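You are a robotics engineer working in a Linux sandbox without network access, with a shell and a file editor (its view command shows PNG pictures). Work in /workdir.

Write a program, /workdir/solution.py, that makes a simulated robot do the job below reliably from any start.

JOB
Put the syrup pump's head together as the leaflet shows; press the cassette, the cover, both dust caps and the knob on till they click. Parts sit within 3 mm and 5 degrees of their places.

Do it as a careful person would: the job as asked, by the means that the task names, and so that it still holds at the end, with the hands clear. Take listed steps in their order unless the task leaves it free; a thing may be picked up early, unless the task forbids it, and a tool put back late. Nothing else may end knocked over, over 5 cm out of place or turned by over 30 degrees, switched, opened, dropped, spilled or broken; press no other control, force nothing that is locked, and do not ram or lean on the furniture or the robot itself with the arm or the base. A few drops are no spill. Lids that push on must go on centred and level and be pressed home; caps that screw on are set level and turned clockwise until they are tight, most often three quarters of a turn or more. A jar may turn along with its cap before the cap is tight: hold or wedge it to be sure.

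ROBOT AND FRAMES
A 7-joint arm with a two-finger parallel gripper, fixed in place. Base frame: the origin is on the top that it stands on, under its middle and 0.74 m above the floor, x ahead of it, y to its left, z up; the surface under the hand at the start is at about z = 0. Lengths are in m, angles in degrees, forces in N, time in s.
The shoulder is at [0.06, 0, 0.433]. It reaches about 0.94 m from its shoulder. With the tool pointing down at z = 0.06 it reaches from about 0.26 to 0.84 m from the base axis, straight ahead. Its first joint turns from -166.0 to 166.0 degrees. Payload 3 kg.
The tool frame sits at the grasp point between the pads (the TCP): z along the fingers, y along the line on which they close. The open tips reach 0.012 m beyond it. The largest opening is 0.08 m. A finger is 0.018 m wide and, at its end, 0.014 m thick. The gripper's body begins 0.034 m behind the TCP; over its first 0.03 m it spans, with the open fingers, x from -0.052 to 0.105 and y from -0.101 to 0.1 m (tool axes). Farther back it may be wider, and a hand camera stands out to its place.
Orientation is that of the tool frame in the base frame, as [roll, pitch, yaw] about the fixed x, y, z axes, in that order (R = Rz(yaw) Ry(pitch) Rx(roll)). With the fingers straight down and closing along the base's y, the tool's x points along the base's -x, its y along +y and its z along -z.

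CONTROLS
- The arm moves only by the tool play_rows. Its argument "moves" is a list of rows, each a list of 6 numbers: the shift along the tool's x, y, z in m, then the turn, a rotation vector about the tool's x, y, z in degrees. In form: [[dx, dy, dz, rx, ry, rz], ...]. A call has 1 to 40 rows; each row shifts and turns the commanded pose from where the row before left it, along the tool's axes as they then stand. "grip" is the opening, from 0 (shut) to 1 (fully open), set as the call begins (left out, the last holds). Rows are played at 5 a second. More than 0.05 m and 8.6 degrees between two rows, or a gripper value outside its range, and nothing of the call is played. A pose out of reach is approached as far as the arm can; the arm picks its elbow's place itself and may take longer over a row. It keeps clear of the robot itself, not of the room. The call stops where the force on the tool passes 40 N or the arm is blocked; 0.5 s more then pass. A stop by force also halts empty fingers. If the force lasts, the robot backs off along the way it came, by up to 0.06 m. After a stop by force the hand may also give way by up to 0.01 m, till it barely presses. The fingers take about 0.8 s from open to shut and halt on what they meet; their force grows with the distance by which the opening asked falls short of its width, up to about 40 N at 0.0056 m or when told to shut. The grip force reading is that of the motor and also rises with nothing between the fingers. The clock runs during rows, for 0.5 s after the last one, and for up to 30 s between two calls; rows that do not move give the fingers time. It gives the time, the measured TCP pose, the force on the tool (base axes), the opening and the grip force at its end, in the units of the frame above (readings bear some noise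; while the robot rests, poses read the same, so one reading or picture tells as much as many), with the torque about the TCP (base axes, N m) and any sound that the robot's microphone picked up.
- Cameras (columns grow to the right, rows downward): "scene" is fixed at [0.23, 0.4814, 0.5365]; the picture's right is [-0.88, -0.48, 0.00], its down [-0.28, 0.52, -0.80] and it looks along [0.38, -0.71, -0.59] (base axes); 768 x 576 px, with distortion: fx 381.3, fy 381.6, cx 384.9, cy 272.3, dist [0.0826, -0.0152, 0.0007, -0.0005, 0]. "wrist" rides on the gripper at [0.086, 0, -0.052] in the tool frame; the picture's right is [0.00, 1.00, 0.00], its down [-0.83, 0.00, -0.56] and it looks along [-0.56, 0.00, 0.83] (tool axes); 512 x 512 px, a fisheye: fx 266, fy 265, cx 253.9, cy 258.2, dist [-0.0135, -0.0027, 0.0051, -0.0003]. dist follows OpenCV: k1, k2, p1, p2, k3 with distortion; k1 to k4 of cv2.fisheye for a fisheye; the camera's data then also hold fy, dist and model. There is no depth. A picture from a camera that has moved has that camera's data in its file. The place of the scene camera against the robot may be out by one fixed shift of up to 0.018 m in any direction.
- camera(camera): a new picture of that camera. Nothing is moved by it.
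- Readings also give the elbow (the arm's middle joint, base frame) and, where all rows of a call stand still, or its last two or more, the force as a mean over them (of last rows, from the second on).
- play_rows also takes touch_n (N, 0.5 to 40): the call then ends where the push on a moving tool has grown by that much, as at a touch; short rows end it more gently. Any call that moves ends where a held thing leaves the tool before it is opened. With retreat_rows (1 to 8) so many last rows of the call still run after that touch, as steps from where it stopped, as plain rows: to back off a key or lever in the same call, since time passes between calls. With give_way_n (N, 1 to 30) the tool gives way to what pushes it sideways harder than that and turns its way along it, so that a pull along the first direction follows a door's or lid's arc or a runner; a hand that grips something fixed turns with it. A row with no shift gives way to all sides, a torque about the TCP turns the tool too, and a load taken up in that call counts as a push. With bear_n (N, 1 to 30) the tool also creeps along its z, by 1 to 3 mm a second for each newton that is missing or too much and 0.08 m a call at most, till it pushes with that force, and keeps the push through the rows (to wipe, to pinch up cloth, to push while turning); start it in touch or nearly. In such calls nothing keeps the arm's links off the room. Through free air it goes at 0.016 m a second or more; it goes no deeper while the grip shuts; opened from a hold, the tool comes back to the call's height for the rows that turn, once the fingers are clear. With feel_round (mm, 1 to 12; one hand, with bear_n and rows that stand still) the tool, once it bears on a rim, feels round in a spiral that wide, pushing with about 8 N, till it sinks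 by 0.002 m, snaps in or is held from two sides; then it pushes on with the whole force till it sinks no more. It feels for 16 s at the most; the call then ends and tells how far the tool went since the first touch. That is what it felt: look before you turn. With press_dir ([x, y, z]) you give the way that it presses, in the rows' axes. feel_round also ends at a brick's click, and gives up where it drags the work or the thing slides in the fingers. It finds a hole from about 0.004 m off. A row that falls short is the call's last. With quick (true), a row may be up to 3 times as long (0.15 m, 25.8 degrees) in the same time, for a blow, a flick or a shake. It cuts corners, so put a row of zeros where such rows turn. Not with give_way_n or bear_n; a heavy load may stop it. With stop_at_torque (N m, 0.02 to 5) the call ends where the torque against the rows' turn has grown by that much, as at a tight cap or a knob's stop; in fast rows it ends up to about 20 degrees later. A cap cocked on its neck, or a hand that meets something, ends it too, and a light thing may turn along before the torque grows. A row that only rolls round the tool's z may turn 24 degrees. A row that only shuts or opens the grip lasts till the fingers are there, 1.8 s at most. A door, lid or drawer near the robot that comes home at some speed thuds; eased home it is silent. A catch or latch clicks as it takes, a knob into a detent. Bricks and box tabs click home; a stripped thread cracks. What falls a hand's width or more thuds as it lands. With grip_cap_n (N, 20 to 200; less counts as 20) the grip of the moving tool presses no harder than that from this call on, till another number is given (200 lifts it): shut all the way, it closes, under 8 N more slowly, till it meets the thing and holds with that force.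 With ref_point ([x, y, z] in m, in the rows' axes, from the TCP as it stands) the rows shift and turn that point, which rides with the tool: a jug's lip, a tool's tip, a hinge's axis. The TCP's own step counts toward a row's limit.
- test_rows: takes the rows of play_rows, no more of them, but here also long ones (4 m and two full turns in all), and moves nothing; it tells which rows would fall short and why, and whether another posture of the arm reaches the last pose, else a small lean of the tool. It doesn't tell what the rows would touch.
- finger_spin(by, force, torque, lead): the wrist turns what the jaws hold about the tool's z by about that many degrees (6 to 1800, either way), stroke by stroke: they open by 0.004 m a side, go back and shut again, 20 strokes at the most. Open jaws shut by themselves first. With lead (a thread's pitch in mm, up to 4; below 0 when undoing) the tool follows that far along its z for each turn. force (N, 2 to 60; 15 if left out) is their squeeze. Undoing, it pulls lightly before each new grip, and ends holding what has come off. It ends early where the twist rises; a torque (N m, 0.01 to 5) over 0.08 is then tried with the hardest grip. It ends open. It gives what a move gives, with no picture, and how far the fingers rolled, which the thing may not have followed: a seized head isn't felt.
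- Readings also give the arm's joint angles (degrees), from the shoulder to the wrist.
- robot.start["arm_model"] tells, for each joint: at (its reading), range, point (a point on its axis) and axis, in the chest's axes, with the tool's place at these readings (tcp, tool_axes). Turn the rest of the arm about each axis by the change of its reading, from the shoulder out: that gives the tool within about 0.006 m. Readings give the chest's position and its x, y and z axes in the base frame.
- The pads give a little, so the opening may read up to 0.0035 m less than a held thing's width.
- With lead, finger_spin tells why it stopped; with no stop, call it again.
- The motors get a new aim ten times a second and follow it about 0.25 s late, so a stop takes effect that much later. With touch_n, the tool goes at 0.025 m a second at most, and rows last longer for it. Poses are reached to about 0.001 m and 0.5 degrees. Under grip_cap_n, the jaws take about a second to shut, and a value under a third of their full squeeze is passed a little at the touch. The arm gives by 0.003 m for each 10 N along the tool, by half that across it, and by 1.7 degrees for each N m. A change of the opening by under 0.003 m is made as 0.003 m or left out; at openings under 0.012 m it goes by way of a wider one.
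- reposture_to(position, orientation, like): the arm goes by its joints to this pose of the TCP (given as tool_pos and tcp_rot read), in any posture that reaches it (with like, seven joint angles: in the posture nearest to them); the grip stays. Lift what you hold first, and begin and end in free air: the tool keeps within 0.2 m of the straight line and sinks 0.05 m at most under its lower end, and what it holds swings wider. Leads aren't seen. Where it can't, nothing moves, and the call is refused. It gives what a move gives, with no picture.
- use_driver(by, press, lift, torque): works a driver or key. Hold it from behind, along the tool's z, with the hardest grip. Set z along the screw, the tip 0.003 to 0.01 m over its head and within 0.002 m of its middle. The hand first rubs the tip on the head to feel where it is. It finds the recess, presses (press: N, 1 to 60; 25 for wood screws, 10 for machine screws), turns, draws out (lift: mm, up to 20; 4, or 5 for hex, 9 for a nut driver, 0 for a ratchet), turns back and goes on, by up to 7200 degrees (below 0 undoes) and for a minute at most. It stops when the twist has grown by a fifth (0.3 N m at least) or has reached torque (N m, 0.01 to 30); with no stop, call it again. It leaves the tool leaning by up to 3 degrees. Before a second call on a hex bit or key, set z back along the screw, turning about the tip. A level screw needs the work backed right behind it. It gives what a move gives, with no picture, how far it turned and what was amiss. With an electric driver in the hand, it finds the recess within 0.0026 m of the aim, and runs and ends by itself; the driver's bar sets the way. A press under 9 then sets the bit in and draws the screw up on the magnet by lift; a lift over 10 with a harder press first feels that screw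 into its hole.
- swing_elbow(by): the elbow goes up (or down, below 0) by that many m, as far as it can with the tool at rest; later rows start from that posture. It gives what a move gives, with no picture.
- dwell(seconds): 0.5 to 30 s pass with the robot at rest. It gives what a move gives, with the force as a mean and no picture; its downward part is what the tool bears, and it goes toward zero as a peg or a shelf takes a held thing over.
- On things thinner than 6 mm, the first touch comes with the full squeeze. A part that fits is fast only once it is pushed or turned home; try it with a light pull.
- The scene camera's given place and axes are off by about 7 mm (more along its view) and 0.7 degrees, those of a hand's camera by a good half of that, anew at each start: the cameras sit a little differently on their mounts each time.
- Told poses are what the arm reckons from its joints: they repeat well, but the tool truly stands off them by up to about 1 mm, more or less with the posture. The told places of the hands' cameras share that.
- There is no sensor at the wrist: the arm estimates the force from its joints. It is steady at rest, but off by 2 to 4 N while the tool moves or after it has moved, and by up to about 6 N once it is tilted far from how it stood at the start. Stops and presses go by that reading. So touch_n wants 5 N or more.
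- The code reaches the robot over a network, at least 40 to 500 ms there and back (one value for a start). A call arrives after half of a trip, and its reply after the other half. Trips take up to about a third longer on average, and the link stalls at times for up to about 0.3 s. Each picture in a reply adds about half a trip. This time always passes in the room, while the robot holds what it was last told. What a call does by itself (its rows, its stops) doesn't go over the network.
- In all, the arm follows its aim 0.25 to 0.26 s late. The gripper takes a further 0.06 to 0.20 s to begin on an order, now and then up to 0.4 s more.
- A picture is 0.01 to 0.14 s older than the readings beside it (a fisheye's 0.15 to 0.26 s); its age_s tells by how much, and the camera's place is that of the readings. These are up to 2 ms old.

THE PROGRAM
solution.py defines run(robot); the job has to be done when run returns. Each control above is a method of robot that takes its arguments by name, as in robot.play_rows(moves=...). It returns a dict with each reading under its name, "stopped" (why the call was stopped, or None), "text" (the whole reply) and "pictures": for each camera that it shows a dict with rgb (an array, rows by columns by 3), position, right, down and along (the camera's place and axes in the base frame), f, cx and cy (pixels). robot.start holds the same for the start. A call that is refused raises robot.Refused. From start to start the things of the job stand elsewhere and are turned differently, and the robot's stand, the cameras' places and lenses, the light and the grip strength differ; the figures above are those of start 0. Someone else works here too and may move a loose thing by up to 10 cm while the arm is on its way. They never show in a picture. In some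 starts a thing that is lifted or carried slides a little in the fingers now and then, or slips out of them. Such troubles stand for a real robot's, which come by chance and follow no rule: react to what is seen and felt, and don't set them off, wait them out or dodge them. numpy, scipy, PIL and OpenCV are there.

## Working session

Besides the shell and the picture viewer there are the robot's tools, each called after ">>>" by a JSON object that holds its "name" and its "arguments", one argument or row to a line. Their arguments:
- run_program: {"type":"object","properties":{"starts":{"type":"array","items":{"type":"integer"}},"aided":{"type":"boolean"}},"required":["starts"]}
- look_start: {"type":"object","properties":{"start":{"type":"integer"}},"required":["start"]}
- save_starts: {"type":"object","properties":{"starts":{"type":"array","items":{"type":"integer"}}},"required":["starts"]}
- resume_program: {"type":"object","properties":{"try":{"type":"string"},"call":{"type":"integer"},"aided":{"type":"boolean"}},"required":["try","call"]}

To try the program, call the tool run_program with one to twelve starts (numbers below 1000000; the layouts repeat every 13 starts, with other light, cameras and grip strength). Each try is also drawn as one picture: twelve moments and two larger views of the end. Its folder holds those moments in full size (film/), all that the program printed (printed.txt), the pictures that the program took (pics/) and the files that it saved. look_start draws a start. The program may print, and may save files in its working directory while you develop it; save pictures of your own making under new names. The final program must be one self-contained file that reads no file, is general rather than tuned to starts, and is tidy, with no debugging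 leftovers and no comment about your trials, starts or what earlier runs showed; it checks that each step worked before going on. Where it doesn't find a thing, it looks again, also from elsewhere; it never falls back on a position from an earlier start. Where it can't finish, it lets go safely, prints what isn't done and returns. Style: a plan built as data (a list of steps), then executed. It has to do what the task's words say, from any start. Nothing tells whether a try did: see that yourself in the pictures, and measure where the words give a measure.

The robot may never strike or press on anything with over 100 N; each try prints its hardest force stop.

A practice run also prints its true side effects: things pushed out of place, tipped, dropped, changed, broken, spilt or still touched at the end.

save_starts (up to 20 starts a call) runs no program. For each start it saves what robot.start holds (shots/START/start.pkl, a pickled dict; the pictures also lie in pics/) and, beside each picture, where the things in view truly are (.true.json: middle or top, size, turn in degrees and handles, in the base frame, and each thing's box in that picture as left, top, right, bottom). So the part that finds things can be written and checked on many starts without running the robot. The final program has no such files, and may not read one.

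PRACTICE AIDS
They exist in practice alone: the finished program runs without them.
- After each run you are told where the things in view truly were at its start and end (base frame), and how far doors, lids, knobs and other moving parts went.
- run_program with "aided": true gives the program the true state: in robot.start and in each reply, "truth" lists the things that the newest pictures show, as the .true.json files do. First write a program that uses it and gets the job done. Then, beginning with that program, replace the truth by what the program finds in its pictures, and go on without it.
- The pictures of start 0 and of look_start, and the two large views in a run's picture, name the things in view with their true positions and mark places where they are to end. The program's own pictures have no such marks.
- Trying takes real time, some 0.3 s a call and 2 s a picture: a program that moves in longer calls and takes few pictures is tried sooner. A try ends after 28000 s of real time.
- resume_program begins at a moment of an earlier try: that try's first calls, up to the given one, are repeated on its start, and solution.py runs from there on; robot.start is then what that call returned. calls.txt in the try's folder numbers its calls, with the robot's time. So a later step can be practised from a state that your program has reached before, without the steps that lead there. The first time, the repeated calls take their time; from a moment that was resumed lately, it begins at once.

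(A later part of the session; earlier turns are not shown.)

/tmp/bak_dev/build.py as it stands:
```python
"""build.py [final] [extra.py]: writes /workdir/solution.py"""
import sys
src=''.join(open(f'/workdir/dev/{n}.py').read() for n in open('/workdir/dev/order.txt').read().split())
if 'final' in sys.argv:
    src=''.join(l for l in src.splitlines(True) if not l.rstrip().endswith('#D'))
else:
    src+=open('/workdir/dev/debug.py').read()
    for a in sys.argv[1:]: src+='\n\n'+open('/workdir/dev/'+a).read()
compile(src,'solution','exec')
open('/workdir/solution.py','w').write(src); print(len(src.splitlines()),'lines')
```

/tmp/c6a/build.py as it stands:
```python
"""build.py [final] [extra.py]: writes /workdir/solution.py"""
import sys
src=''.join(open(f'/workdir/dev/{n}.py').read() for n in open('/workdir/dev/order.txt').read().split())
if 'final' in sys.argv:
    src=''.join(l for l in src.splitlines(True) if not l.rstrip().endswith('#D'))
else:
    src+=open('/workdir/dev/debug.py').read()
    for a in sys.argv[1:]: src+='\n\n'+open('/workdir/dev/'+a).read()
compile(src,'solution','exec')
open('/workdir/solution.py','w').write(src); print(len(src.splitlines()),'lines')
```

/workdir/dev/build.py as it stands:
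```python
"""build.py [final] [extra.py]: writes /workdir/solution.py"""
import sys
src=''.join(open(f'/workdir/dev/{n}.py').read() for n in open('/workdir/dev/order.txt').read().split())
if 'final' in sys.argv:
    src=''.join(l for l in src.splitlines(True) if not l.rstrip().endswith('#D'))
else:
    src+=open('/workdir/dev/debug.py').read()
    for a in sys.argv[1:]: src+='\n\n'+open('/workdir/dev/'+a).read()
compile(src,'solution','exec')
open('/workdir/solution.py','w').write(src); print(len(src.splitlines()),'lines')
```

```bash
cd /workdir/dev; cat v_parts.py v_arm.py
```

```text
# ---------------------------------------------------------------- the pump's parts

MAT_HALF, MAT_TOP = np.array([330.0, 150.0]), 10.0
DRIVE_HALF, DRIVE_MIDDLE, DRIVE_TOP = np.array([100.0, 70.0]), np.array([23.0, -11.5, 0.0]), 72.3
SPINDLE = (92.0, -48.0)
PIN = 14.14
CORNERS = ((1, 1), (-1, 1), (-1, -1), (1, -1))
PORT_X, PORT_Y = 31.0, -51.0
CASE = Shape().box(-77, 123, -81.5, 58.5, MAT_TOP - DRIVE_TOP, -0.5)


def drive_shape():
    """Its frame lies on the top at the shaft, x toward the display and y toward the back."""
    shape = copy.deepcopy(CASE).rectangle(72.1, 112.2, 18.15, 40.05, 0).ring(0, 0, 0.2, 11.1)
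    shape.oval(87.8, 29.3, 3.45, 5.7, 2.3).oval(103.65, 29.3, 3.45, 5.7, 2.3).oval(23.4, -69.9, 3.1, 3.2, 1.4)
    for angle in range(-45, 226, 30):
        shape.line((*SPINDLE, 0) + 15.7 * toward(angle), (*SPINDLE, 0) + 18.3 * toward(angle), 0.8)
    for x in (-36.2, -32.2, -25.8, 29.2, 34.2, 39):
        shape.line((x, -73, 0), (x, -67.5, 0), 1.5)
    shape.line((37, -67, 0), (42, -67, 0), 1.4).line((-30.3, -68.5, 0), (-27.1, -71.5, 0), 1.5)
    shape.cylinder(-55, 0, 3, 0, 44).cylinder(55, 0, 4, 0, 44).cylinder(*SPINDLE, 3, 0, 12)
    return shape.box(-3.5, 3.5, -3.5, 3.5, 0, 30)


def rotor_shape():
    shape = Shape(shows=0.82).ring(0, 0, 4.3, 28, count=100).ring(0, 0, 0, 28, count=60)
    shape.rectangle(-3.7, 3.7, -3.7, 3.7, 34).flank(0, 0, 7.4, 14, 30)
    for sx, sy in CORNERS:
        shape.flank(sx * PIN, sy * PIN, 2.4, 16, 26).ring(sx * PIN, sy * PIN, 27, 2.45, count=20)
        shape.cylinder(sx * PIN, sy * PIN, 2.4, 4, 27).cylinder(sx * PIN, sy * PIN, 1.7, 27, 29)
    return shape.cylinder(0, 0, 7.4, 4, 33.8).cylinder(0, 0, 28, 0, 4.3).tint(BLUE, 0, 0, 4.3, 22, 8)


def roller_shape():
    shape = Shape(0.7).ring(0, 0, 18, 7.95).ring(0, 0, 18, 2.65).ring(0, 0, 1, 8).flank(0, 0, 7.9, 1, 17)
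    return shape.cylinder(0, 0, 7.95, 1, 18).cylinder(0, 0, 7, 0, 1).tint(PLAIN, 0, 0, 18, 5.3)


def star_shape():
    """The arm at +x +y is the pointed one."""
    shape = Shape(0.8).ring(0, 0, 4, 8.3).ring(PIN, PIN, 4, 7.5, 50, 135)
    shape.line((19.4, 8.8, 4), (23.2, 13.6, 4)).line((23.2, 14.2, 4), (19.2, 19.8, 4))
    for k, (sx, sy) in enumerate(CORNERS):
        if k:
            shape.ring(sx * PIN, sy * PIN, 4, 7.5, 90 * k - 45, 90 * k + 135)
        shape.line((sx * 3.7, sy * 14.3, 4), (sx * 8.8, sy * 19.4, 4))
        shape.line((sx * 14.3, sy * 3.7, 4), (sx * 19.4, sy * 8.8, 4))
        shape.ring(sx * PIN, sy * PIN, 4, 2.85).cylinder(sx * PIN, sy * PIN, 7.5, 0, 4)
    return shape.cylinder(0, 0, 14.5, 0, 4).tint(PLAIN, 0, 0, 4, 11.5, 8)


def cassette_shape():
    """Its frame lies under the middle between the ears; the red port is at -x."""
    shape = Shape(1.5).ring(0, 0, 38, 43.9, 0, 180).ring(0, 0, 38, 34, 0, 180)
    shape.line((-22, -60, 38), (22, -60, 38)).line((-30, -41, 38), (30, -41, 38))
    for side, bore, colour in ((-1, 3.05, RED), (1, 4.05, YELLOW)):
        shape.line((side * 43.9, -10, 38), (side * 43.9, -55, 38)).line((side * 34, 0, 38), (side * 34, -40, 38))
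        shape.ring(side * 55, 0, 38, 8.7, -10 - 90 * side, 190 - 90 * side).ring(side * 55, 0, 38, bore, count=20)
        shape.ring(side * PORT_X, PORT_Y, 38.4, 8.95, count=48).tint(colour, side * PORT_X, PORT_Y, 38.4, 6.3, 6)
        shape.cylinder(side * PORT_X, PORT_Y, 3.5, 38, 50).cylinder(side * 55, 0, 8.7, 0, 38)
        shape.box(side * 39 - 4.9, side * 39 + 4.9, -60, 0, 0, 38)
    for angle in range(6, 180, 12):
        shape.cylinder(*39 * toward(angle)[:2], 4.9, 0, 38)
    return shape.box(-43.9, 43.9, -60, -41, 0, 38).tint(PLAIN, 0, -50.5, 38, 6, 2)


def cover_shape():
    """Only its blue grip shows well."""
    shape = Shape(0.8, shows=0.88).ring(0, 0, 26, 10.1).ring(0, 0, 14, 10.7).flank(0, 0, 10.7, 15, 25)
    shape.cylinder(0, 0, 10.1, 25, 26).cylinder(0, 0, 10.7, 14, 25).cylinder(0, 0, 42, 0, 9.6)
    return shape.tint(BLUE, 0, 0, 26, 6.5).tint(BLUE, 0, 0, 17, 6.5)


def leaning_cover_shape():
    """It takes the faint rim to tell how far it leans."""
    return cover_shape().ring(0, 0, 9.6, 42, count=130)


def cap_shape(colour):
    shape = Shape(0.7).ring(0, 0, 16, 7.2).ring(0, 0, 0, 7.2).flank(0, 0, 7.2, 1, 15)
    return shape.cylinder(0, 0, 7.2, 0, 16).tint(colour, 0, 0, 16, 3.5).tint(colour, 0, 0, 5, 2)


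def knob_shape():
    """Its sides mirror the room, so only its top face counts."""
    shape = Shape(0.7).ring(0, 0, 18.3, 10.55).tint(PLAIN, 0, 0, 18.3, 6)
    return shape.cylinder(0, 0, 10.55, 0, 18.3).cylinder(0, 0, 12, 0, 3)


def toppled_knob_shape():
    """On its side, with -x up, its ends mirror the mat and only part of its outline shows."""
    shape = Shape(0.7, shows=0.8).ring(0, 0, 18.3, 10.55).ring(0, 0, 0, 12).ring(0, 0, 2.8, 12).ring(0, 0, 0, 3.7)
    shape.flank(0, 0, 10.9, 4, 17).tint(PLAIN, -9, 0, 7, 2).tint(PLAIN, -9, 0, 14, 2)
    return shape.cylinder(0, 0, 10.55, 0, 18.3).cylinder(0, 0, 12, 0, 2.8)


def leaflet_room():
    """The room behind the mat, in the mat's frame, where the leaflet leans back on its stand."""
    shape = Shape()
    for k in range(6):
        shape.box(-60, 560, 186 + 17 * k, 195 + 17 * k, 0, 45 * k + 35)
    return shape


@dataclass(frozen=True, eq=False)
class Hold:
    """A way to take a part: the TCP's place on it, its width there, and the headings of the hand's camera.

    The fingers come down wider apart than that by `spare`. A hold that isn't `firm` only serves to move the part.
    """
    point: tuple
    width: float
    headings: tuple = tuple(range(0, 360, 15))
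    cost: float = 0.0
    spare: float = 10.0
    firm: bool = True


@dataclass(frozen=True, eq=False)
class Kind:
    """A sort of part. After a turn by `period` it looks much the same; a round one has 0.

    One that can topple has a shape for that, and one may have a shape for when it leans on something.
    A `blind` one has a hole in its underside only.
    """
    name: str
    shape: Shape
    radius: float
    holds: tuple = ()
    period: float = 0.0
    keyed: bool = False
    stands_at: tuple = (0,)
    landmark: tuple = (0, 0, 0)
    toppled: Shape = None
    leaning: Shape = None
    blind: bool = False

    @property
    def height(self):
        return self.shape.hull[:, 2].max()

    @property
    def grain(self):
        return max(1.1, self.radius / 22)

    def resting(self, tilt):
        """Its pose on a level surface, at this tilt."""
        pose = frame(turn=(0, tilt, 0))
        return raised(pose, -self.shape.lowest(pose))


SQUARE = (0, 90, 180, 270)
DRIVE = Kind("drive", drive_shape(), 120, period=360, landmark=(55, -15, 0))
ROTOR = Kind("rotor", rotor_shape(), 28, (Hold((0, 0, 28), 14.8, SQUARE),), period=90)
ROLLER = Kind("roller", roller_shape(), 8, (Hold((0, 0, 16), 15.7),), toppled=roller_shape())
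STAR = Kind("star plate", star_shape(), 27, (Hold((0, 0, 11.5), 36, SQUARE),), period=90, keyed=True, stands_at=(9, 0))
CASSETTE_HOLDS = (Hold((0, -50.5, 35), 19, (0, 180)),
                  *(Hold((x, -24, 38), 10, (90, 270), cost=3) for x in (-39, 39)),
                  *(Hold((x, 0, 32), 17.4, (0, 180), cost=6, firm=False) for x in (-61, 61)))
CASSETTE = Kind("cassette", cassette_shape(), 60, CASSETTE_HOLDS, period=360, keyed=True, landmark=(0, -25, 38))
COVER = Kind("cover", cover_shape(), 11, (Hold((0, 0, 26), 21.4),), leaning=leaning_cover_shape())
RED_CAP = Kind("red cap", cap_shape(RED), 7, (Hold((0, 0, 16), 14),), toppled=cap_shape(RED), blind=True)
YELLOW_CAP = Kind("yellow cap", cap_shape(YELLOW), 7, (Hold((0, 0, 16), 14),), toppled=cap_shape(YELLOW), blind=True)
KNOB = Kind("knob", knob_shape(), 12, (Hold((0, 0, 17), 22.5),), toppled=toppled_knob_shape(), blind=True)


# ---------------------------------------------------------------- the plan

@dataclass(frozen=True, eq=False)
class Step:
    """One part goes onto `base`, at `seat` in that one's frame, sliding on by `depth`.

    `facing` is the heading, in the same frame, from which the hand's camera sees the seat best.
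    `press` is where the fingertips then push till the part clicks.
    """
    title: str
    kind: Kind
    base: Kind
    seat: tuple
    depth: float
    facing: float
    press: Hold = None


ON_CAP = Hold((0, 0, 17.2), 0)
PLAN = [
    Step("rotor onto the shaft", ROTOR, DRIVE, (0, 0, 1.5), 28, 180),
    Step("first roller onto its pin", ROLLER, ROTOR, (PIN, PIN, 5), 24, 45),
    Step("second roller onto its pin", ROLLER, ROTOR, (-PIN, PIN, 5), 24, 135),
    Step("third roller onto its pin", ROLLER, ROTOR, (-PIN, -PIN, 5), 24, 225),
    Step("fourth roller onto its pin", ROLLER, ROTOR, (PIN, -PIN, 5), 24, 315),
    Step("star plate over the pins", STAR, ROTOR, (0, 0, 23), 11, 180),
    Step("cassette onto the posts", CASSETTE, DRIVE, (0, 0, 0), 44, 180, Hold((0, 0, 38), 66, (90, 270))),
    Step("cover onto the cassette", COVER, CASSETTE, (0, 0, 31.7), 6.5, 270, Hold((0, 0, 26), 0)),
    Step("red cap onto the red port", RED_CAP, CASSETTE, (-PORT_X, PORT_Y, 38.4), 12, 225, ON_CAP),
    Step("yellow cap onto the yellow port", YELLOW_CAP, CASSETTE, (PORT_X, PORT_Y, 38.4), 12, 315, ON_CAP),
    Step("knob onto the spindle", KNOB, DRIVE, (*SPINDLE, 0.3), 12, 0, Hold((0, 0, 18.3), 0)),
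]


# ---------------------------------------------------------------- the arm

DOWN = frame(turn=(0, 180, 0))
STILL = [0.0] * 6
TIP = 12.1                      # how far the fingertips reach beyond the TCP
EYE = (80, 0, -50)              # about where the camera sits on the tool
FOLDED, STRETCHED = 222, 700    # the wrist's least and greatest distance from the shoulder
COLUMN, PORCH = 95, 330         # the hand's least distance from the first axis, and one at which it turns freely
LEANS = (-25, 45)               # how far the tool can lean with its tips on the mat
LEAST_BEND = 45                 # the least angle between the tool and the line from the shoulder to the wrist


def pointing_down(pos, heading, lean=0.0):
    """The tool at a place, with its camera toward the compass angle `heading` and tipped up by `lean`."""
    return flat(*pos, heading - 180) @ DOWN @ frame(turn=(0, lean, 0))


def heading_of(pose):
    """The compass angle toward which the tool's camera stands."""
    return yaw_of(pose @ DOWN) + 180


@lru_cache(maxsize=64)
def hand_shape(opening):
    """Fingers, body and camera in the tool's frame."""
    shape = Shape()
    for side in (-1, 1):
        shape.box(-9.2, 9.2, *sorted([side * opening / 2, side * (opening / 2 + 14)]), -7, TIP - 1)
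        shape.box(-10.5, 10.5, *sorted([side * (opening / 2 + 2), side * (opening / 2 + 26)]), -40, -7)
    return shape.box(-35, 35, -105, 105, -200, -35).box(-54, -35, -23, 23, -200, -43)


CAMERA_BODY = Shape().box(35, 70, -10, 10, -200, -62).box(68, 98, -17, 17, -100, -36).box(98, 109, -17, 17, -100, -47)
FOOT_PLATE = Shape().box(106, 145.5, -130, 270, 70, 100)    # the front of the robot's own plate, over the bench


class Chain:
    """The arm's joints, as the robot's own model gives them."""

    def __init__(self, start):
        model, chest = start["arm_model"], np.array(start["chest position"])
        self.at, self.axes = np.array(model["at"]), np.array(model["axis"])
        self.low, self.high = (np.array(model["range"]) + (1, -1)).T
        self.points = 1000 * (chest + model["point"])
        self.tool = frame(1000 * (chest + model["tcp"]))
        self.tool[:3, :3] = np.transpose(model["tool_axes"])

    def tool_at(self, joints):
        move = np.eye(4)
        for point, axis, change in zip(self.points, self.axes, joints - self.at):
            move = move @ frame(point, axis * change) @ frame(-point)
        return move @ self.tool

    def joints_for(self, pose, near):
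        """The joint angles for a pose that twist the elbow and the wrist much as `near` does; None if out of reach."""
        def miss(joints):
            tool = self.tool_at(joints)
            return np.r_[tool[:3, 3] - pose[:3, 3], turn_of(tool @ inv(pose)), 0.02 * (joints - near)[[2, 4]]]

        best = least_squares(miss, np.clip(near, self.low + 1, self.high - 1), bounds=(self.low, self.high),
                             method="dogbox", max_nfev=60)
        return best.x if norm(best.fun[:6]) < 0.5 else None


def twist_of(joints):
    """How far the elbow and the wrist are turned out of the arm's own plane."""
    return np.abs(joints[[2, 4]]).max()


def at_ease(pose, joints):
    """Whether the tool is upright and the joints so far from their ends that rows will keep the arm in its plane."""
    roomy = joints[3] < 163 and joints[5] > 5 and -185 < joints[6] < 95
    return roomy and tilt_of(pose @ DOWN) < 3 and twist_of(joints) < 25


class Arm:
    """Moves and pictures in the base frame. It keeps the commanded pose, `aim`, which the rows start from."""

    def __init__(self, robot):
        self.robot, self.chain = robot, Chain(robot.start)
        self.shoulder, self.roll_range = self.chain.points[0], (self.chain.low[6], self.chain.high[6])
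        self.mount_error, self.told_offset, self.clicked, self.refusals = np.eye(4), np.zeros(3), False, []
        self.note(robot.start)

    def note(self, reply, aim=None):
        self.pose = frame(1000 * np.array(reply["tool_pos"]))
        self.pose[:3, :3] = Rotation.from_euler("xyz", reply["tcp_rot"], degrees=True).as_matrix()
        self.opening, self.force = 1000 * reply["opening"], np.array(reply["force"], float)
        self.joints = np.array(reply["joint angles"], float)
        self.stopped = reply["stopped"] or ("the arm can't get there" if "out of reach" in reply["text"] else None)
        self.aim = self.pose if aim is None or self.stopped else aim
        self.listen(reply)

    def listen(self, reply):
        self.clicked |= bool(re.search("heard.*(snap|click)", reply["text"]))
        return reply

    def play(self, rows, **options):
        """Plays rows, in as many calls as it takes; says whether they ran to their end."""
        for first in range(0, len(rows), 40):
            batch, aim = rows[first:first + 40], self.aim
            for row in batch:
                aim = aim @ frame(1000 * np.array(row[:3]), row[3:])
            self.note(self.robot.play_rows(moves=batch, **options), aim)
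            if self.stopped:
                return False
        return True

    def rows_through(self, poses, pace, spin_pace):
        rows, at = [], self.aim
        for pose in poses:
            shift, spin = pose[:3, 3] - at[:3, 3], turn_of(inv(at) @ pose)
            count = int(np.ceil(max(norm(shift) / pace, norm(spin) / spin_pace, 0.01)))
            for _ in range(count):
                move = frame(at[:3, :3].T @ shift / count, spin / count)
                rows.append([float(v) for v in (*move[:3, 3] / 1000, *spin / count)])
                at = at @ move
        return rows

    def go(self, *poses, pace=25.0, rest=2, **options):
        """Goes straight from pose to pose, by `pace` mm a row at the most; a pose given twice is a pause."""
        return self.play(self.rows_through(poses, pace, 8) + [STILL] * rest, **options)

    def reaches(self, *poses):
        """Whether the robot finds that it can go through these poses."""
        return "would fall short" not in self.robot.test_rows(moves=self.rows_through(poses, 400, 60))

    def allowing(self, goal):
        """Where to aim for a goal nearby, given how far the arm now stands off its aim."""
        return shifted(goal, self.aim[:3, 3] - self.pose[:3, 3])

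    def settle(self, goal):
        """Comes down to the goal again and again, aiming off by the last error, till the joints stop close to it."""
        aim = self.allowing(goal)
        for _ in range(5):
            self.go(raised(aim, 6), aim, pace=6)
            error, twist = self.pose[:3, 3] - goal[:3, 3], turn_of(self.pose @ inv(goal))
            if self.stopped or norm(error) > 4:
                raise Setback(self.stopped or "something is in the way above the seat")
            if norm(error[:2]) < 0.3 and norm(twist) < 0.4:
                return
            aim = turned(shifted(aim, -0.7 * error), -0.6 * twist)

    def bear_down(self, unloaded, most, done):
        """Pushes straight down, harder and harder, till `done()` or that many newtons; then takes the load off."""
        for _ in range(32):
            load = self.force - unloaded
            if done() or load[2] > most:
                break
            sideways = np.clip(load[:2] / 10, -0.6, 0.6)
            if not self.go(shifted(self.aim, (*sideways, -1.5))):
                break
        self.go(shifted(self.aim, self.pose[:3, 3] - self.aim[:3, 3]))
        return done()

    def posture(self, pose):
        """The least twisted joint angles for a pose; None if there are no good ones."""
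        joints = self.chain.joints_for(pose, np.array([self.outward(pose), 25, 0, 140, 0, 15, self.roll(pose)]))
        good = joints is not None and max(twist_of(joints), abs(joints[0] - self.outward(pose))) < 72
        return joints if good else None

    def swing(self, pose, joints):
        """Goes to the pose by the joints; says whether the robot agreed to."""
        angles = Rotation.from_matrix(pose[:3, :3]).as_euler("xyz", degrees=True)
        try:
            self.note(self.robot.reposture_to(position=(pose[:3, 3] / 1000).tolist(), orientation=angles.tolist(),
                                              like=joints.tolist()))
        except self.robot.Refused:
            print('  refused', pz(pose @ DOWN), joints, str(sys.exc_info()[1])[:200])  #D
            self.refusals.append(np.r_[self.joints, joints])
            return False
        print('  swung', joints.round(), 'OTHER' * bool(np.abs(joints - self.joints).max() > 15))  #D
        return True

    def was_refused(self, start, end):
        """Whether the robot has refused to go between much the same joint angles."""
        return any(norm(np.r_[start, end] - refusal) < 12 for refusal in self.refusals)

    def grip(self, width):
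        if abs(width - self.opening) > 1:
            self.play([STILL] * 5, grip=float(np.clip(width / 80, 0, 1)))

    def view(self, camera="wrist"):
        view = View(self.listen(self.robot.camera(camera=camera))["pictures"][camera])
        if camera == "wrist":
            view.tool, view.occluders = self.pose, [(hand_shape(self.opening), self.pose)]
            view.pose = shifted(view.told, -self.told_offset) @ self.mount_error
        return view

    def outward(self, pose):
        """The compass angle from the shoulder to the pose."""
        return np.degrees(np.arctan2(*(pose[:2, 3] - self.shoulder[:2])[::-1]))

    def strain(self, pose):
        """How far the pose is too near for the elbow and the wrist (below 0), or too far for the arm's length."""
        back, out = -pose[:3, 2], toward(self.outward(pose))
        out = out - back * (out @ back)
        wrist = pose[:3, 3] + 207 * back - 88 * out / norm(out) - self.shoulder
        bend = np.degrees(np.arccos(-back @ wrist / norm(wrist)))
        return min(0, norm(wrist) - FOLDED, bend - LEAST_BEND) + max(0, norm(wrist) - STRETCHED)

    def column_gap(self, pose):
        """How far the hand is from the robot's first axis."""
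        points = np.vstack([hand_shape(0).hull, CAMERA_BODY.hull])
        points = apply(pose, points[points[:, 2] > -60]) - self.shoulder
        return np.linalg.norm(points[:, :2], axis=1).min()

    def side_lean(self, pose):
        """How far the tool leans out of the arm's plane."""
        return abs(np.degrees(np.arcsin(pose[:3, 2] @ toward(self.outward(pose) + 90))))

    def eased(self, pose):
        """The pose, leaning as far as the arm needs to get there."""
        axis = toward(self.outward(pose) - 90 * np.sign(self.strain(pose)))
        for _ in range(45):
            if not self.strain(pose):
                break
            pose = turned(pose, axis)
        return pose

    def roll(self, pose):
        """The last joint's angle at this pose, with the arm in its plane."""
        middle = np.mean(self.roll_range)
        return middle + wrap(self.outward(pose) + 180 - heading_of(pose) - middle)

    def can_face(self, pose):
        return self.roll_range[0] + 8 < self.roll(pose) < self.roll_range[1] - 8
```

```bash
cd /workdir/dev; python3 build.py final; cd ..; awk 'length>120' solution.py | wc -l; wc -l solution.py; grep -n "#D\|debug\|truth\|open(" solution.py | head; sed -n 1,40p solution.py
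```

```text
1863 lines
0
1863 solution.py
"""Puts the syrup pump's head together in the leaflet's order.

The hand camera finds each part and its seat by laying outline models over its pictures. PLAN lists the
steps and Job carries them out. Lengths are in mm and angles in degrees; only the robot's calls use metres.
"""
import copy
import re
from contextlib import suppress
from dataclasses import dataclass
from functools import cached_property, lru_cache, partial
from heapq import heappop, heappush
from itertools import compress, islice, product

import cv2
import numpy as np
from scipy.optimize import least_squares
from scipy.spatial.transform import Rotation


class Setback(Exception):
    """Something went other than planned, and the step may be tried again."""


class Halt(Setback):
    """It isn't safe to go on."""


# ---------------------------------------------------------------- frames

UP = np.array([0.0, 0.0, 1.0])


def frame(pos=(0, 0, 0), turn=(0, 0, 0)):
    """A 4 x 4 pose from a place and a rotation vector."""
    pose = np.eye(4)
    pose[:3, :3] = cv2.Rodrigues(np.radians(np.array(turn, float)))[0]
    pose[:3, 3] = pos
    return pose
```

>>> {"name": "run_program", "arguments": {
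  "starts": [10000]
}}

```text
start 10000: the program ran to its end; ended at 645 s after 409 calls; force stops 0; side effects: none; picture: runs/048_start10000/film.png
truly, at the start (base frame, m): pump drive middle [0.461, -0.075, 0.063], turned 180.0 degrees; pump rotor middle [0.636, -0.076, 0.027], turned 180.0 degrees; pump roller middle [0.732, 0.033, 0.019], turned 90.0 degrees; pump roller middle [0.677, 0.034, 0.019], turned 90.0 degrees; pump roller middle [0.622, 0.034, 0.019], turned 90.0 degrees; pump roller middle [0.567, 0.035, 0.019], turned 90.0 degrees; star plate middle [0.731, -0.077, 0.021], turned 180.0 degrees; tube cassette middle [0.256, -0.075, 0.035], turned 180.0 degrees; clear pump cover middle [0.197, 0.062, 0.023], turned 90.0 degrees; red dust cap middle [0.287, 0.062, 0.019], turned 90.0 degrees; yellow dust cap middle [0.342, 0.061, 0.019], turned 90.0 degrees; speed knob middle [0.422, 0.061, 0.019], turned 90.0 degrees; dosing pump leaflet middle [0.137, -0.323, 0.133], turned -175.0 degrees; three line pump unit middle [0.43, -0.545, 0.03], turned 0.0 degrees; green parts board middle [0.461, -0.015, 0.01], turned 180.0 degrees
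truly, at the end (base frame, m): pump drive middle [0.461, -0.075, 0.063], turned 180.0 degrees; pump rotor middle [0.483, -0.086, 0.091], turned 180.0 degrees; pump roller middle [0.468, -0.072, 0.088], turned 90.0 degrees; pump roller middle [0.497, -0.072, 0.088], turned -105.0 degrees; pump roller middle [0.469, -0.1, 0.088], turned 43.0 degrees; star plate middle [0.482, -0.086, 0.099], turned -180.0 degrees; tube cassette middle [0.483, -0.079, 0.097], turned 180.0 degrees; clear pump cover middle [0.483, -0.087, 0.117], turned 60.0 degrees; red dust cap middle [0.514, -0.036, 0.119], turned 91.0 degrees; yellow dust cap middle [0.452, -0.036, 0.119], turned 89.0 degrees; speed knob middle [0.391, -0.038, 0.081], turned 164.0 degrees; green parts board middle [0.461, -0.015, 0.01], turned 180.0 degrees; dosing pump leaflet middle [0.137, -0.323, 0.133], turned -175.0 degrees
```

>>> {"name": "run_program", "arguments": {
  "starts": [10001,10002,10003,10004,10005,10006,10007,10008,10009,10010,10011,10012]
}}

```text
start 10001: the program ran to its end; ended at 820 s after 411 calls; force stops 0; side effects: none; picture: runs/049_start10001/film.png
truly, at the start (base frame, m): pump drive middle [0.46, -0.116, 0.063], turned -178.0 degrees; pump rotor middle [0.635, -0.11, 0.027], turned -178.0 degrees; pump roller middle [0.726, 0.002, 0.019], turned 92.0 degrees; pump roller middle [0.672, 0.001, 0.019], turned 92.0 degrees; pump roller middle [0.617, -0.001, 0.019], turned 92.0 degrees; pump roller middle [0.562, -0.003, 0.019], turned 92.0 degrees; star plate middle [0.73, -0.108, 0.021], turned -178.0 degrees; tube cassette middle [0.255, -0.124, 0.035], turned -178.0 degrees; clear pump cover middle [0.191, 0.011, 0.023], turned 92.0 degrees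; red dust cap middle [0.281, 0.014, 0.019], turned 92.0 degrees; yellow dust cap middle [0.336, 0.016, 0.019], turned 92.0 degrees; speed knob middle [0.416, 0.018, 0.019], turned 92.0 degrees; dosing pump leaflet middle [0.225, -0.344, 0.133], turned 177.0 degrees; tonic syrup canister middle [0.23, -0.595, 0.043], turned 0.0 degrees; lime syrup canister middle [0.155, -0.595, 0.043], turned 0.0 degrees; three line pump unit middle [0.38, -0.595, 0.03], turned 0.0 degrees
truly, at the end (base frame, m): pump drive middle [0.46, -0.116, 0.063], turned -178.0 degrees; pump rotor middle [0.482, -0.127, 0.091], turned -178.0 degrees; pump roller middle [0.496, -0.112, 0.088], turned 135.0 degrees; pump roller middle [0.469, -0.141, 0.088], turned 62.0 degrees; pump roller middle [0.468, -0.113, 0.088], turned -167.0 degrees; star plate middle [0.483, -0.127, 0.099], turned -178.0 degrees; tube cassette middle [0.482, -0.119, 0.097], turned -178.0 degrees; clear pump cover middle [0.482, -0.127, 0.117], turned 77.0 degrees; red dust cap middle [0.512, -0.075, 0.119], turned 151.0 degrees; yellow dust cap middle [0.45, -0.077, 0.119], turned 92.0 degrees; speed knob middle [0.389, -0.082, 0.081], turned 167.0 degrees; green parts board middle [0.458, -0.056, 0.01], turned -178.0 degrees; dosing pump leaflet middle [0.225, -0.344, 0.133], turned 177.0 degrees
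first roller onto its pin: the roller is not where it was

start 10002: the program ran to its end; ended at 709 s after 424 calls; force stops 1, the hardest at 40 N; side effects: none; picture: runs/049_start10002/film.png
truly, at the start (base frame, m): pump drive middle [0.499, -0.112, 0.063], turned 179.0 degrees; pump rotor middle [0.674, -0.115, 0.027], turned 179.0 degrees; pump roller middle [0.771, -0.007, 0.019], turned 89.0 degrees; pump roller middle [0.716, -0.006, 0.019], turned 89.0 degrees; pump roller middle [0.661, -0.005, 0.019], turned 89.0 degrees; pump roller middle [0.606, -0.004, 0.019], turned 89.0 degrees; star plate middle [0.769, -0.117, 0.021], turned 179.0 degrees; tube cassette middle [0.294, -0.111, 0.035], turned 179.0 degrees; clear pump cover middle [0.236, 0.027, 0.023], turned 89.0 degrees; red dust cap middle [0.326, 0.026, 0.019], turned 89.0 degrees; yellow dust cap middle [0.381, 0.025, 0.019], turned 89.0 degrees; speed knob middle [0.461, 0.023, 0.019], turned 89.0 degrees; dosing pump leaflet middle [0.122, -0.341, 0.133], turned -175.0 degrees; green parts board middle [0.5, -0.052, 0.01], turned 179.0 degrees; three line pump unit middle [0.43, -0.595, 0.03], turned 0.0 degrees
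truly, at the end (base frame, m): pump drive middle [0.499, -0.112, 0.063], turned 179.0 degrees; pump rotor middle [0.521, -0.124, 0.091], turned 179.0 degrees; pump roller middle [0.536, -0.11, 0.088], turned -109.0 degrees; pump roller middle [0.508, -0.11, 0.088], turned 88.0 degrees; pump roller middle [0.507, -0.138, 0.088], turned 46.0 degrees; star plate middle [0.521, -0.124, 0.099], turned 180.0 degrees; tube cassette middle [0.521, -0.117, 0.097], turned 179.0 degrees; clear pump cover middle [0.521, -0.125, 0.117], turned -119.0 degrees; red dust cap middle [0.553, -0.074, 0.119], turned 149.0 degrees; yellow dust cap middle [0.491, -0.073, 0.119], turned 89.0 degrees; speed knob middle [0.43, -0.075, 0.081], turned 165.0 degrees; green parts board middle [0.5, -0.052, 0.01], turned 179.0 degrees

start 10003: the program ran to its end; ended at 705 s after 407 calls; force stops 0; side effects: none; picture: runs/049_start10003/film.png
truly, at the start (base frame, m): pump drive middle [0.301, -0.414, 0.063], turned 135.0 degrees; pump rotor middle [0.424, -0.537, 0.027], turned 135.0 degrees; pump roller middle [0.569, -0.527, 0.019], turned 45.0 degrees; pump roller middle [0.53, -0.488, 0.019], turned 45.0 degrees; pump roller middle [0.491, -0.449, 0.019], turned 45.0 degrees; pump roller middle [0.453, -0.41, 0.019], turned 45.0 degrees; star plate middle [0.491, -0.605, 0.021], turned 135.0 degrees; tube cassette middle [0.154, -0.27, 0.035], turned 135.0 degrees; clear pump cover middle [0.209, -0.131, 0.023], turned 45.0 degrees; red dust cap middle [0.272, -0.194, 0.019], turned 45.0 degrees; yellow dust cap middle [0.311, -0.233, 0.019], turned 45.0 degrees; speed knob middle [0.368, -0.29, 0.019], turned 45.0 degrees; dosing pump leaflet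 middle [-0.078, -0.364, 0.133], turned 136.0 degrees; green parts board middle [0.343, -0.371, 0.01], turned 135.0 degrees
truly, at the end (base frame, m): pump drive middle [0.301, -0.414, 0.063], turned 135.0 degrees; pump rotor middle [0.308, -0.438, 0.091], turned 136.0 degrees; pump roller middle [0.307, -0.418, 0.088], turned 48.0 degrees; pump roller middle [0.328, -0.438, 0.088], turned 90.0 degrees; pump roller middle [0.288, -0.438, 0.088], turned 1.0 degrees; star plate middle [0.307, -0.438, 0.099], turned 136.0 degrees; tube cassette middle [0.313, -0.432, 0.097], turned 135.0 degrees; clear pump cover middle [0.308, -0.438, 0.117], turned 135.0 degrees; red dust cap middle [0.366, -0.424, 0.119], turned 105.0 degrees; yellow dust cap middle [0.322, -0.38, 0.12], turned 45.0 degrees; speed knob middle [0.277, -0.339, 0.081], turned 121.0 degrees; green parts board middle [0.343, -0.371, 0.01], turned 135.0 degrees; dosing pump leaflet middle [-0.078, -0.364, 0.133], turned 136.0 degrees

start 10004: the program ran to its end; ended at 702 s after 431 calls; force stops 0; side effects: none; picture: runs/049_start10004/film.png
truly, at the start (base frame, m): pump drive middle [0.497, -0.113, 0.063], turned 179.0 degrees; pump rotor middle [0.672, -0.115, 0.027], turned 179.0 degrees; pump roller middle [0.768, -0.006, 0.019], turned 89.0 degrees; pump roller middle [0.713, -0.005, 0.019], turned 89.0 degrees; pump roller middle [0.658, -0.005, 0.019], turned 89.0 degrees; pump roller middle [0.603, -0.004, 0.019], turned 89.0 degrees; star plate middle [0.767, -0.116, 0.021], turned 179.0 degrees; tube cassette middle [0.292, -0.112, 0.035], turned 179.0 degrees; clear pump cover middle [0.233, 0.026, 0.023], turned 89.0 degrees; red dust cap middle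 [0.323, 0.025, 0.019], turned 89.0 degrees; yellow dust cap middle [0.378, 0.024, 0.019], turned 89.0 degrees; speed knob middle [0.458, 0.023, 0.019], turned 89.0 degrees; dosing pump leaflet middle [0.185, -0.353, 0.133], turned 174.0 degrees
truly, at the end (base frame, m): pump drive middle [0.497, -0.113, 0.063], turned 179.0 degrees; pump rotor middle [0.519, -0.125, 0.091], turned -180.0 degrees; pump roller middle [0.505, -0.139, 0.088], turned 88.0 degrees; pump roller middle [0.533, -0.111, 0.088], turned 135.0 degrees; pump roller middle [0.505, -0.111, 0.088], turned -26.0 degrees; star plate middle [0.519, -0.125, 0.099], turned -180.0 degrees; tube cassette middle [0.519, -0.117, 0.097], turned 179.0 degrees; clear pump cover middle [0.519, -0.125, 0.117], turned -121.0 degrees; red dust cap middle [0.55, -0.074, 0.119], turned 148.0 degrees; yellow dust cap middle [0.488, -0.074, 0.119], turned 45.0 degrees; speed knob middle [0.427, -0.076, 0.081], turned -179.0 degrees; green parts board middle [0.497, -0.053, 0.01], turned 179.0 degrees; dosing pump leaflet middle [0.185, -0.353, 0.133], turned 174.0 degrees
yellow cap onto the yellow port: the yellow cap is not where it was

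start 10005: the program ran to its end; ended at 704 s after 393 calls; force stops 0; side effects: none; picture: runs/049_start10005/film.png
truly, at the start (base frame, m): pump drive middle [0.469, -0.069, 0.063], turned 179.0 degrees; pump rotor middle [0.644, -0.072, 0.027], turned 179.0 degrees; pump roller middle [0.742, 0.035, 0.019], turned 89.0 degrees; pump roller middle [0.687, 0.037, 0.019], turned 89.0 degrees; pump roller middle [0.632, 0.038, 0.019], turned 89.0 degrees; pump roller middle [0.577, 0.039, 0.019], turned 89.0 degrees; star plate middle [0.739, -0.075, 0.021], turned 179.0 degrees; tube cassette middle [0.264, -0.066, 0.035], turned 179.0 degrees; clear pump cover middle [0.207, 0.072, 0.023], turned 89.0 degrees; red dust cap middle [0.297, 0.07, 0.019], turned 89.0 degrees; yellow dust cap middle [0.352, 0.069, 0.019], turned 89.0 degrees; speed knob middle [0.432, 0.067, 0.019], turned 89.0 degrees; green parts board middle [0.471, -0.009, 0.01], turned 179.0 degrees; dosing pump leaflet middle [0.135, -0.298, 0.133], turned -175.0 degrees
truly, at the end (base frame, m): pump drive middle [0.469, -0.069, 0.063], turned 179.0 degrees; pump rotor middle [0.492, -0.082, 0.091], turned 179.0 degrees; pump roller middle [0.506, -0.068, 0.088], turned -45.0 degrees; pump roller middle [0.478, -0.096, 0.088], turned 88.0 degrees; pump roller middle [0.478, -0.068, 0.088], turned -47.0 degrees; star plate middle [0.492, -0.082, 0.099], turned 179.0 degrees; tube cassette middle [0.491, -0.073, 0.097], turned 179.0 degrees; clear pump cover middle [0.491, -0.081, 0.117], turned -121.0 degrees; red dust cap middle [0.523, -0.031, 0.119], turned -21.0 degrees; yellow dust cap middle [0.462, -0.029, 0.119], turned 89.0 degrees; speed knob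 middle [0.4, -0.031, 0.081], turned 164.0 degrees; green parts board middle [0.471, -0.009, 0.01], turned 179.0 degrees; dosing pump leaflet middle [0.135, -0.298, 0.133], turned -175.0 degrees
red cap onto the red port: the red cap is not where it was

start 10006: the program ran to its end; ended at 670 s after 414 calls; force stops 0; side effects: none; picture: runs/049_start10006/film.png
truly, at the start (base frame, m): pump drive middle [0.3, -0.414, 0.063], turned 135.0 degrees; pump rotor middle [0.424, -0.537, 0.027], turned 135.0 degrees; pump roller middle [0.569, -0.527, 0.019], turned 45.0 degrees; pump roller middle [0.53, -0.488, 0.019], turned 45.0 degrees; pump roller middle [0.491, -0.449, 0.019], turned 45.0 degrees; pump roller middle [0.452, -0.41, 0.019], turned 45.0 degrees; star plate middle [0.491, -0.605, 0.021], turned 135.0 degrees; tube cassette middle [0.154, -0.27, 0.035], turned 135.0 degrees; clear pump cover middle [0.209, -0.131, 0.023], turned 45.0 degrees; red dust cap middle [0.272, -0.195, 0.019], turned 45.0 degrees; yellow dust cap middle [0.311, -0.233, 0.019], turned 45.0 degrees; speed knob middle [0.368, -0.29, 0.019], turned 45.0 degrees; dosing pump leaflet middle [-0.1, -0.36, 0.133], turned 146.0 degrees
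truly, at the end (base frame, m): pump drive middle [0.301, -0.414, 0.063], turned 135.0 degrees; pump rotor middle [0.308, -0.438, 0.091], turned 135.0 degrees; pump roller middle [0.328, -0.439, 0.088], turned 91.0 degrees; pump roller middle [0.307, -0.419, 0.088], turned 46.0 degrees; pump roller middle [0.288, -0.439, 0.088], turned -1.0 degrees; star plate middle [0.308, -0.439, 0.099], turned 135.0 degrees; tube cassette middle [0.313, -0.432, 0.097], turned 135.0 degrees; clear pump cover middle [0.308, -0.438, 0.117], turned 135.0 degrees; red dust cap middle [0.366, -0.424, 0.12], turned 105.0 degrees; yellow dust cap middle [0.322, -0.38, 0.12], turned 45.0 degrees; speed knob middle [0.276, -0.339, 0.081], turned 120.0 degrees; green parts board middle [0.343, -0.371, 0.01], turned 135.0 degrees; dosing pump leaflet middle [-0.1, -0.36, 0.133], turned 146.0 degrees
third roller onto its pin: the roller is not where it was

start 10007: the program ran to its end; ended at 756 s after 428 calls; force stops 0; side effects: none; picture: runs/049_start10007/film.png
truly, at the start (base frame, m): pump drive middle [0.458, -0.068, 0.063], turned 179.0 degrees; pump rotor middle [0.633, -0.07, 0.027], turned 179.0 degrees; pump roller middle [0.729, 0.039, 0.019], turned 89.0 degrees; pump roller middle [0.674, 0.04, 0.019], turned 89.0 degrees; pump roller middle [0.619, 0.04, 0.019], turned 89.0 degrees; pump roller middle [0.564, 0.041, 0.019], turned 89.0 degrees; star plate middle [0.728, -0.071, 0.021], turned 179.0 degrees; tube cassette middle [0.253, -0.067, 0.035], turned 179.0 degrees; clear pump cover middle [0.195, 0.071, 0.023], turned 89.0 degrees; red dust cap middle [0.285, 0.07, 0.019], turned 89.0 degrees; yellow dust cap middle [0.34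, 0.069, 0.019], turned 89.0 degrees; speed knob middle [0.42, 0.068, 0.019], turned 89.0 degrees; dosing pump leaflet middle [0.178, -0.306, 0.133], turned 177.0 degrees; lime syrup canister middle [0.205, -0.545, 0.043], turned 0.0 degrees; three line pump unit middle [0.43, -0.545, 0.03], turned 0.0 degrees; cola syrup canister middle [0.13, -0.545, 0.043], turned 0.0 degrees
truly, at the end (base frame, m): pump drive middle [0.458, -0.068, 0.063], turned 179.0 degrees; pump rotor middle [0.48, -0.08, 0.091], turned -180.0 degrees; pump roller middle [0.467, -0.066, 0.088], turned 92.0 degrees; pump roller middle [0.495, -0.066, 0.088], turned 136.0 degrees; pump roller middle [0.467, -0.094, 0.088], turned 45.0 degrees; star plate middle [0.48, -0.08, 0.099], turned -179.0 degrees; tube cassette middle [0.48, -0.072, 0.097], turned 179.0 degrees; clear pump cover middle [0.48, -0.08, 0.117], turned -106.0 degrees; red dust cap middle [0.512, -0.029, 0.12], turned 89.0 degrees; yellow dust cap middle [0.45, -0.028, 0.12], turned 86.0 degrees; speed knob middle [0.389, -0.031, 0.081], turned 165.0 degrees; green parts board middle [0.459, -0.008, 0.01], turned 179.0 degrees; dosing pump leaflet middle [0.178, -0.306, 0.133], turned 177.0 degrees

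start 10008: the program ran to its end; ended at 729 s after 420 calls; force stops 1, the hardest at 40 N; side effects: none; picture: runs/049_start10008/film.png
truly, at the start (base frame, m): pump drive middle [0.48, -0.075, 0.063], turned -179.0 degrees; pump rotor middle [0.655, -0.071, 0.027], turned -179.0 degrees; pump roller middle [0.748, 0.041, 0.019], turned 91.0 degrees; pump roller middle [0.693, 0.04, 0.019], turned 91.0 degrees; pump roller middle [0.638, 0.038, 0.019], turned 91.0 degrees; pump roller middle [0.583, 0.037, 0.019], turned 91.0 degrees; star plate middle [0.75, -0.069, 0.021], turned -179.0 degrees; tube cassette middle [0.276, -0.082, 0.035], turned -179.0 degrees; clear pump cover middle [0.212, 0.053, 0.023], turned 91.0 degrees; red dust cap middle [0.302, 0.055, 0.019], turned 91.0 degrees; yellow dust cap middle [0.357, 0.057, 0.019], turned 91.0 degrees; speed knob middle [0.437, 0.059, 0.019], turned 91.0 degrees
truly, at the end (base frame, m): pump drive middle [0.481, -0.076, 0.063], turned -179.0 degrees; pump rotor middle [0.502, -0.087, 0.091], turned -178.0 degrees; pump roller middle [0.488, -0.073, 0.088], turned 97.0 degrees; pump roller middle [0.516, -0.072, 0.088], turned 136.0 degrees; pump roller middle [0.489, -0.101, 0.088], turned 47.0 degrees; star plate middle [0.503, -0.087, 0.099], turned -178.0 degrees; tube cassette middle [0.503, -0.079, 0.097], turned -179.0 degrees; clear pump cover middle [0.503, -0.087, 0.117], turned -118.0 degrees; red dust cap middle [0.533, -0.035, 0.12], turned 76.0 degrees; yellow dust cap middle [0.471, -0.037, 0.119], turned 90.0 degrees; speed knob middle [0.41, -0.041, 0.081], turned 167.0 degrees; green parts board middle [0.479, -0.016, 0.01], turned -179.0 degrees

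start 10009: the program ran to its end; ended at 687 s after 414 calls; force stops 0; side effects: none; picture: runs/049_start10009/film.png
truly, at the start (base frame, m): pump drive middle [0.453, -0.124, 0.063], turned 180.0 degrees; pump rotor middle [0.628, -0.125, 0.027], turned 180.0 degrees; pump roller middle [0.724, -0.015, 0.019], turned 90.0 degrees; pump roller middle [0.669, -0.015, 0.019], turned 90.0 degrees; pump roller middle [0.614, -0.015, 0.019], turned 90.0 degrees; pump roller middle [0.559, -0.014, 0.019], turned 90.0 degrees; star plate middle [0.723, -0.125, 0.021], turned 180.0 degrees; tube cassette middle [0.248, -0.125, 0.035], turned 180.0 degrees; clear pump cover middle [0.189, 0.013, 0.023], turned 90.0 degrees; red dust cap middle [0.279, 0.012, 0.019], turned 90.0 degrees; yellow dust cap middle [0.334, 0.012, 0.019], turned 90.0 degrees; speed knob middle [0.414, 0.011, 0.019], turned 90.0 degrees; dosing pump leaflet middle [0.239, -0.352, 0.133], turned 175.0 degrees; green parts board middle [0.453, -0.064, 0.01], turned 180.0 degrees
truly, at the end (base frame, m): pump drive middle [0.453, -0.124, 0.063], turned 180.0 degrees; pump rotor middle [0.475, -0.136, 0.091], turned 180.0 degrees; pump roller middle [0.489, -0.122, 0.088], turned 136.0 degrees; pump roller middle [0.461, -0.122, 0.088], turned 129.0 degrees; pump roller middle [0.461, -0.15, 0.088], turned 44.0 degrees; star plate middle [0.475, -0.137, 0.099], turned -180.0 degrees; tube cassette middle [0.475, -0.128, 0.097], turned 180.0 degrees; clear pump cover middle [0.475, -0.136, 0.117], turned 74.0 degrees; red dust cap middle [0.506, -0.085, 0.12], turned 149.0 degrees; yellow dust cap middle [0.445, -0.085, 0.12], turned 89.0 degrees; speed knob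 middle [0.383, -0.087, 0.081], turned 165.0 degrees; green parts board middle [0.453, -0.064, 0.01], turned 180.0 degrees; dosing pump leaflet middle [0.239, -0.352, 0.133], turned 175.0 degrees
second roller onto its pin: the roller is not where it was

start 10010: the program ran to its end; ended at 639 s after 403 calls; force stops 0; side effects: none; picture: runs/049_start10010/film.png
truly, at the start (base frame, m): pump drive middle [0.457, -0.07, 0.063], turned 179.0 degrees; pump rotor middle [0.632, -0.075, 0.027], turned 179.0 degrees; pump roller middle [0.73, 0.033, 0.019], turned 89.0 degrees; pump roller middle [0.675, 0.035, 0.019], turned 89.0 degrees; pump roller middle [0.62, 0.036, 0.019], turned 89.0 degrees; pump roller middle [0.565, 0.037, 0.019], turned 89.0 degrees; star plate middle [0.727, -0.077, 0.021], turned 179.0 degrees; tube cassette middle [0.252, -0.068, 0.035], turned 179.0 degrees; clear pump cover middle [0.195, 0.071, 0.023], turned 89.0 degrees; red dust cap middle [0.285, 0.069, 0.019], turned 89.0 degrees; yellow dust cap middle [0.34, 0.067, 0.019], turned 89.0 degrees; speed knob middle [0.42, 0.065, 0.019], turned 89.0 degrees; green parts board middle [0.458, -0.01, 0.01], turned 179.0 degrees
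truly, at the end (base frame, m): pump drive middle [0.457, -0.07, 0.063], turned 179.0 degrees; pump rotor middle [0.479, -0.083, 0.091], turned 178.0 degrees; pump roller middle [0.466, -0.068, 0.088], turned 90.0 degrees; pump roller middle [0.494, -0.069, 0.088], turned -48.0 degrees; pump roller middle [0.465, -0.097, 0.088], turned 44.0 degrees; star plate middle [0.479, -0.084, 0.099], turned 178.0 degrees; tube cassette middle [0.479, -0.075, 0.097], turned 178.0 degrees; clear pump cover middle [0.479, -0.083, 0.117], turned -107.0 degrees; red dust cap middle [0.511, -0.033, 0.12], turned 88.0 degrees; yellow dust cap middle [0.45, -0.031, 0.12], turned 88.0 degrees; speed knob middle [0.388, -0.033, 0.081], turned 164.0 degrees; green parts board middle [0.459, -0.01, 0.01], turned 179.0 degrees; dosing pump leaflet middle [0.228, -0.306, 0.133], turned -178.0 degrees

start 10011: the program ran to its end; ended at 791 s after 425 calls; force stops 0; side effects: none; picture: runs/049_start10011/film.png
truly, at the start (base frame, m): pump drive middle [0.468, -0.077, 0.063], turned -180.0 degrees; pump rotor middle [0.643, -0.076, 0.027], turned -180.0 degrees; pump roller middle [0.737, 0.035, 0.019], turned 90.0 degrees; pump roller middle [0.682, 0.034, 0.019], turned 90.0 degrees; pump roller middle [0.627, 0.034, 0.019], turned 90.0 degrees; pump roller middle [0.572, 0.034, 0.019], turned 90.0 degrees; star plate middle [0.738, -0.075, 0.021], turned -180.0 degrees; tube cassette middle [0.263, -0.08, 0.035], turned -180.0 degrees; clear pump cover middle [0.202, 0.056, 0.023], turned 90.0 degrees; red dust cap middle [0.292, 0.057, 0.019], turned 90.0 degrees; yellow dust cap middle [0.347, 0.057, 0.019], turned 90.0 degrees; speed knob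 middle [0.427, 0.058, 0.019], turned 90.0 degrees; dosing pump leaflet middle [0.151, -0.301, 0.133], turned -179.0 degrees; tonic syrup canister middle [0.28, -0.545, 0.043], turned 0.0 degrees; three line pump unit middle [0.43, -0.545, 0.03], turned 0.0 degrees; lime syrup canister middle [0.205, -0.545, 0.043], turned 0.0 degrees
truly, at the end (base frame, m): pump drive middle [0.468, -0.077, 0.063], turned -180.0 degrees; pump rotor middle [0.49, -0.089, 0.091], turned 179.0 degrees; pump roller middle [0.477, -0.075, 0.088], turned 60.0 degrees; pump roller middle [0.505, -0.076, 0.088], turned -106.0 degrees; pump roller middle [0.476, -0.103, 0.088], turned 45.0 degrees; star plate middle [0.49, -0.09, 0.099], turned 179.0 degrees; tube cassette middle [0.49, -0.081, 0.097], turned -180.0 degrees; clear pump cover middle [0.49, -0.089, 0.117], turned 60.0 degrees; red dust cap middle [0.521, -0.038, 0.12], turned 75.0 degrees; yellow dust cap middle [0.459, -0.038, 0.119], turned 90.0 degrees; speed knob middle [0.398, -0.042, 0.081], turned 166.0 degrees; green parts board middle [0.468, -0.017, 0.01], turned -180.0 degrees; dosing pump leaflet middle [0.151, -0.301, 0.133], turned -179.0 degrees
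fourth roller onto its pin: the roller is not where it was

start 10012: the program ran to its end; ended at 934 s after 513 calls; force stops 1, the hardest at 40 N; side effects: none; picture: runs/049_start10012/film.png
truly, at the start (base frame, m): pump drive middle [0.477, -0.115, 0.063], turned -179.0 degrees; pump rotor middle [0.651, -0.113, 0.027], turned -179.0 degrees; pump roller middle [0.745, -0.001, 0.019], turned 91.0 degrees; pump roller middle [0.69, -0.002, 0.019], turned 91.0 degrees; pump roller middle [0.635, -0.003, 0.019], turned 91.0 degrees; pump roller middle [0.58, -0.004, 0.019], turned 91.0 degrees; star plate middle [0.746, -0.111, 0.021], turned -179.0 degrees; tube cassette middle [0.272, -0.12, 0.035], turned -179.0 degrees; clear pump cover middle [0.21, 0.016, 0.023], turned 91.0 degrees; red dust cap middle [0.3, 0.018, 0.019], turned 91.0 degrees; yellow dust cap middle [0.355, 0.018, 0.019], turned 91.0 degrees; speed knob middle [0.435, 0.019, 0.019], turned 91.0 degrees; green parts board middle [0.476, -0.055, 0.01], turned -179.0 degrees
truly, at the end (base frame, m): pump drive middle [0.477, -0.115, 0.063], turned -179.0 degrees; pump rotor middle [0.499, -0.127, 0.091], turned -179.0 degrees; pump roller middle [0.484, -0.113, 0.088], turned 119.0 degrees; pump roller middle [0.512, -0.113, 0.088], turned -111.0 degrees; pump roller middle [0.485, -0.141, 0.088], turned 47.0 degrees; star plate middle [0.499, -0.127, 0.099], turned -179.0 degrees; tube cassette middle [0.499, -0.119, 0.097], turned -179.0 degrees; clear pump cover middle [0.499, -0.127, 0.117], turned 61.0 degrees; red dust cap middle [0.529, -0.075, 0.119], turned 169.0 degrees; yellow dust cap middle [0.467, -0.076, 0.119], turned 91.0 degrees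; speed knob middle [0.406, -0.08, 0.081], turned -143.0 degrees; green parts board middle [0.476, -0.055, 0.01], turned -179.0 degrees; dosing pump leaflet middle [0.198, -0.336, 0.133], turned 177.0 degrees
first roller onto its pin: the roller is not where it was
third roller onto its pin: the roller slipped out of the fingers
third roller onto its pin: the roller slipped out of the fingers
fourth roller onto its pin: the roller slipped out of the fingers
knob onto the spindle: the knob slipped out of the fingers
```

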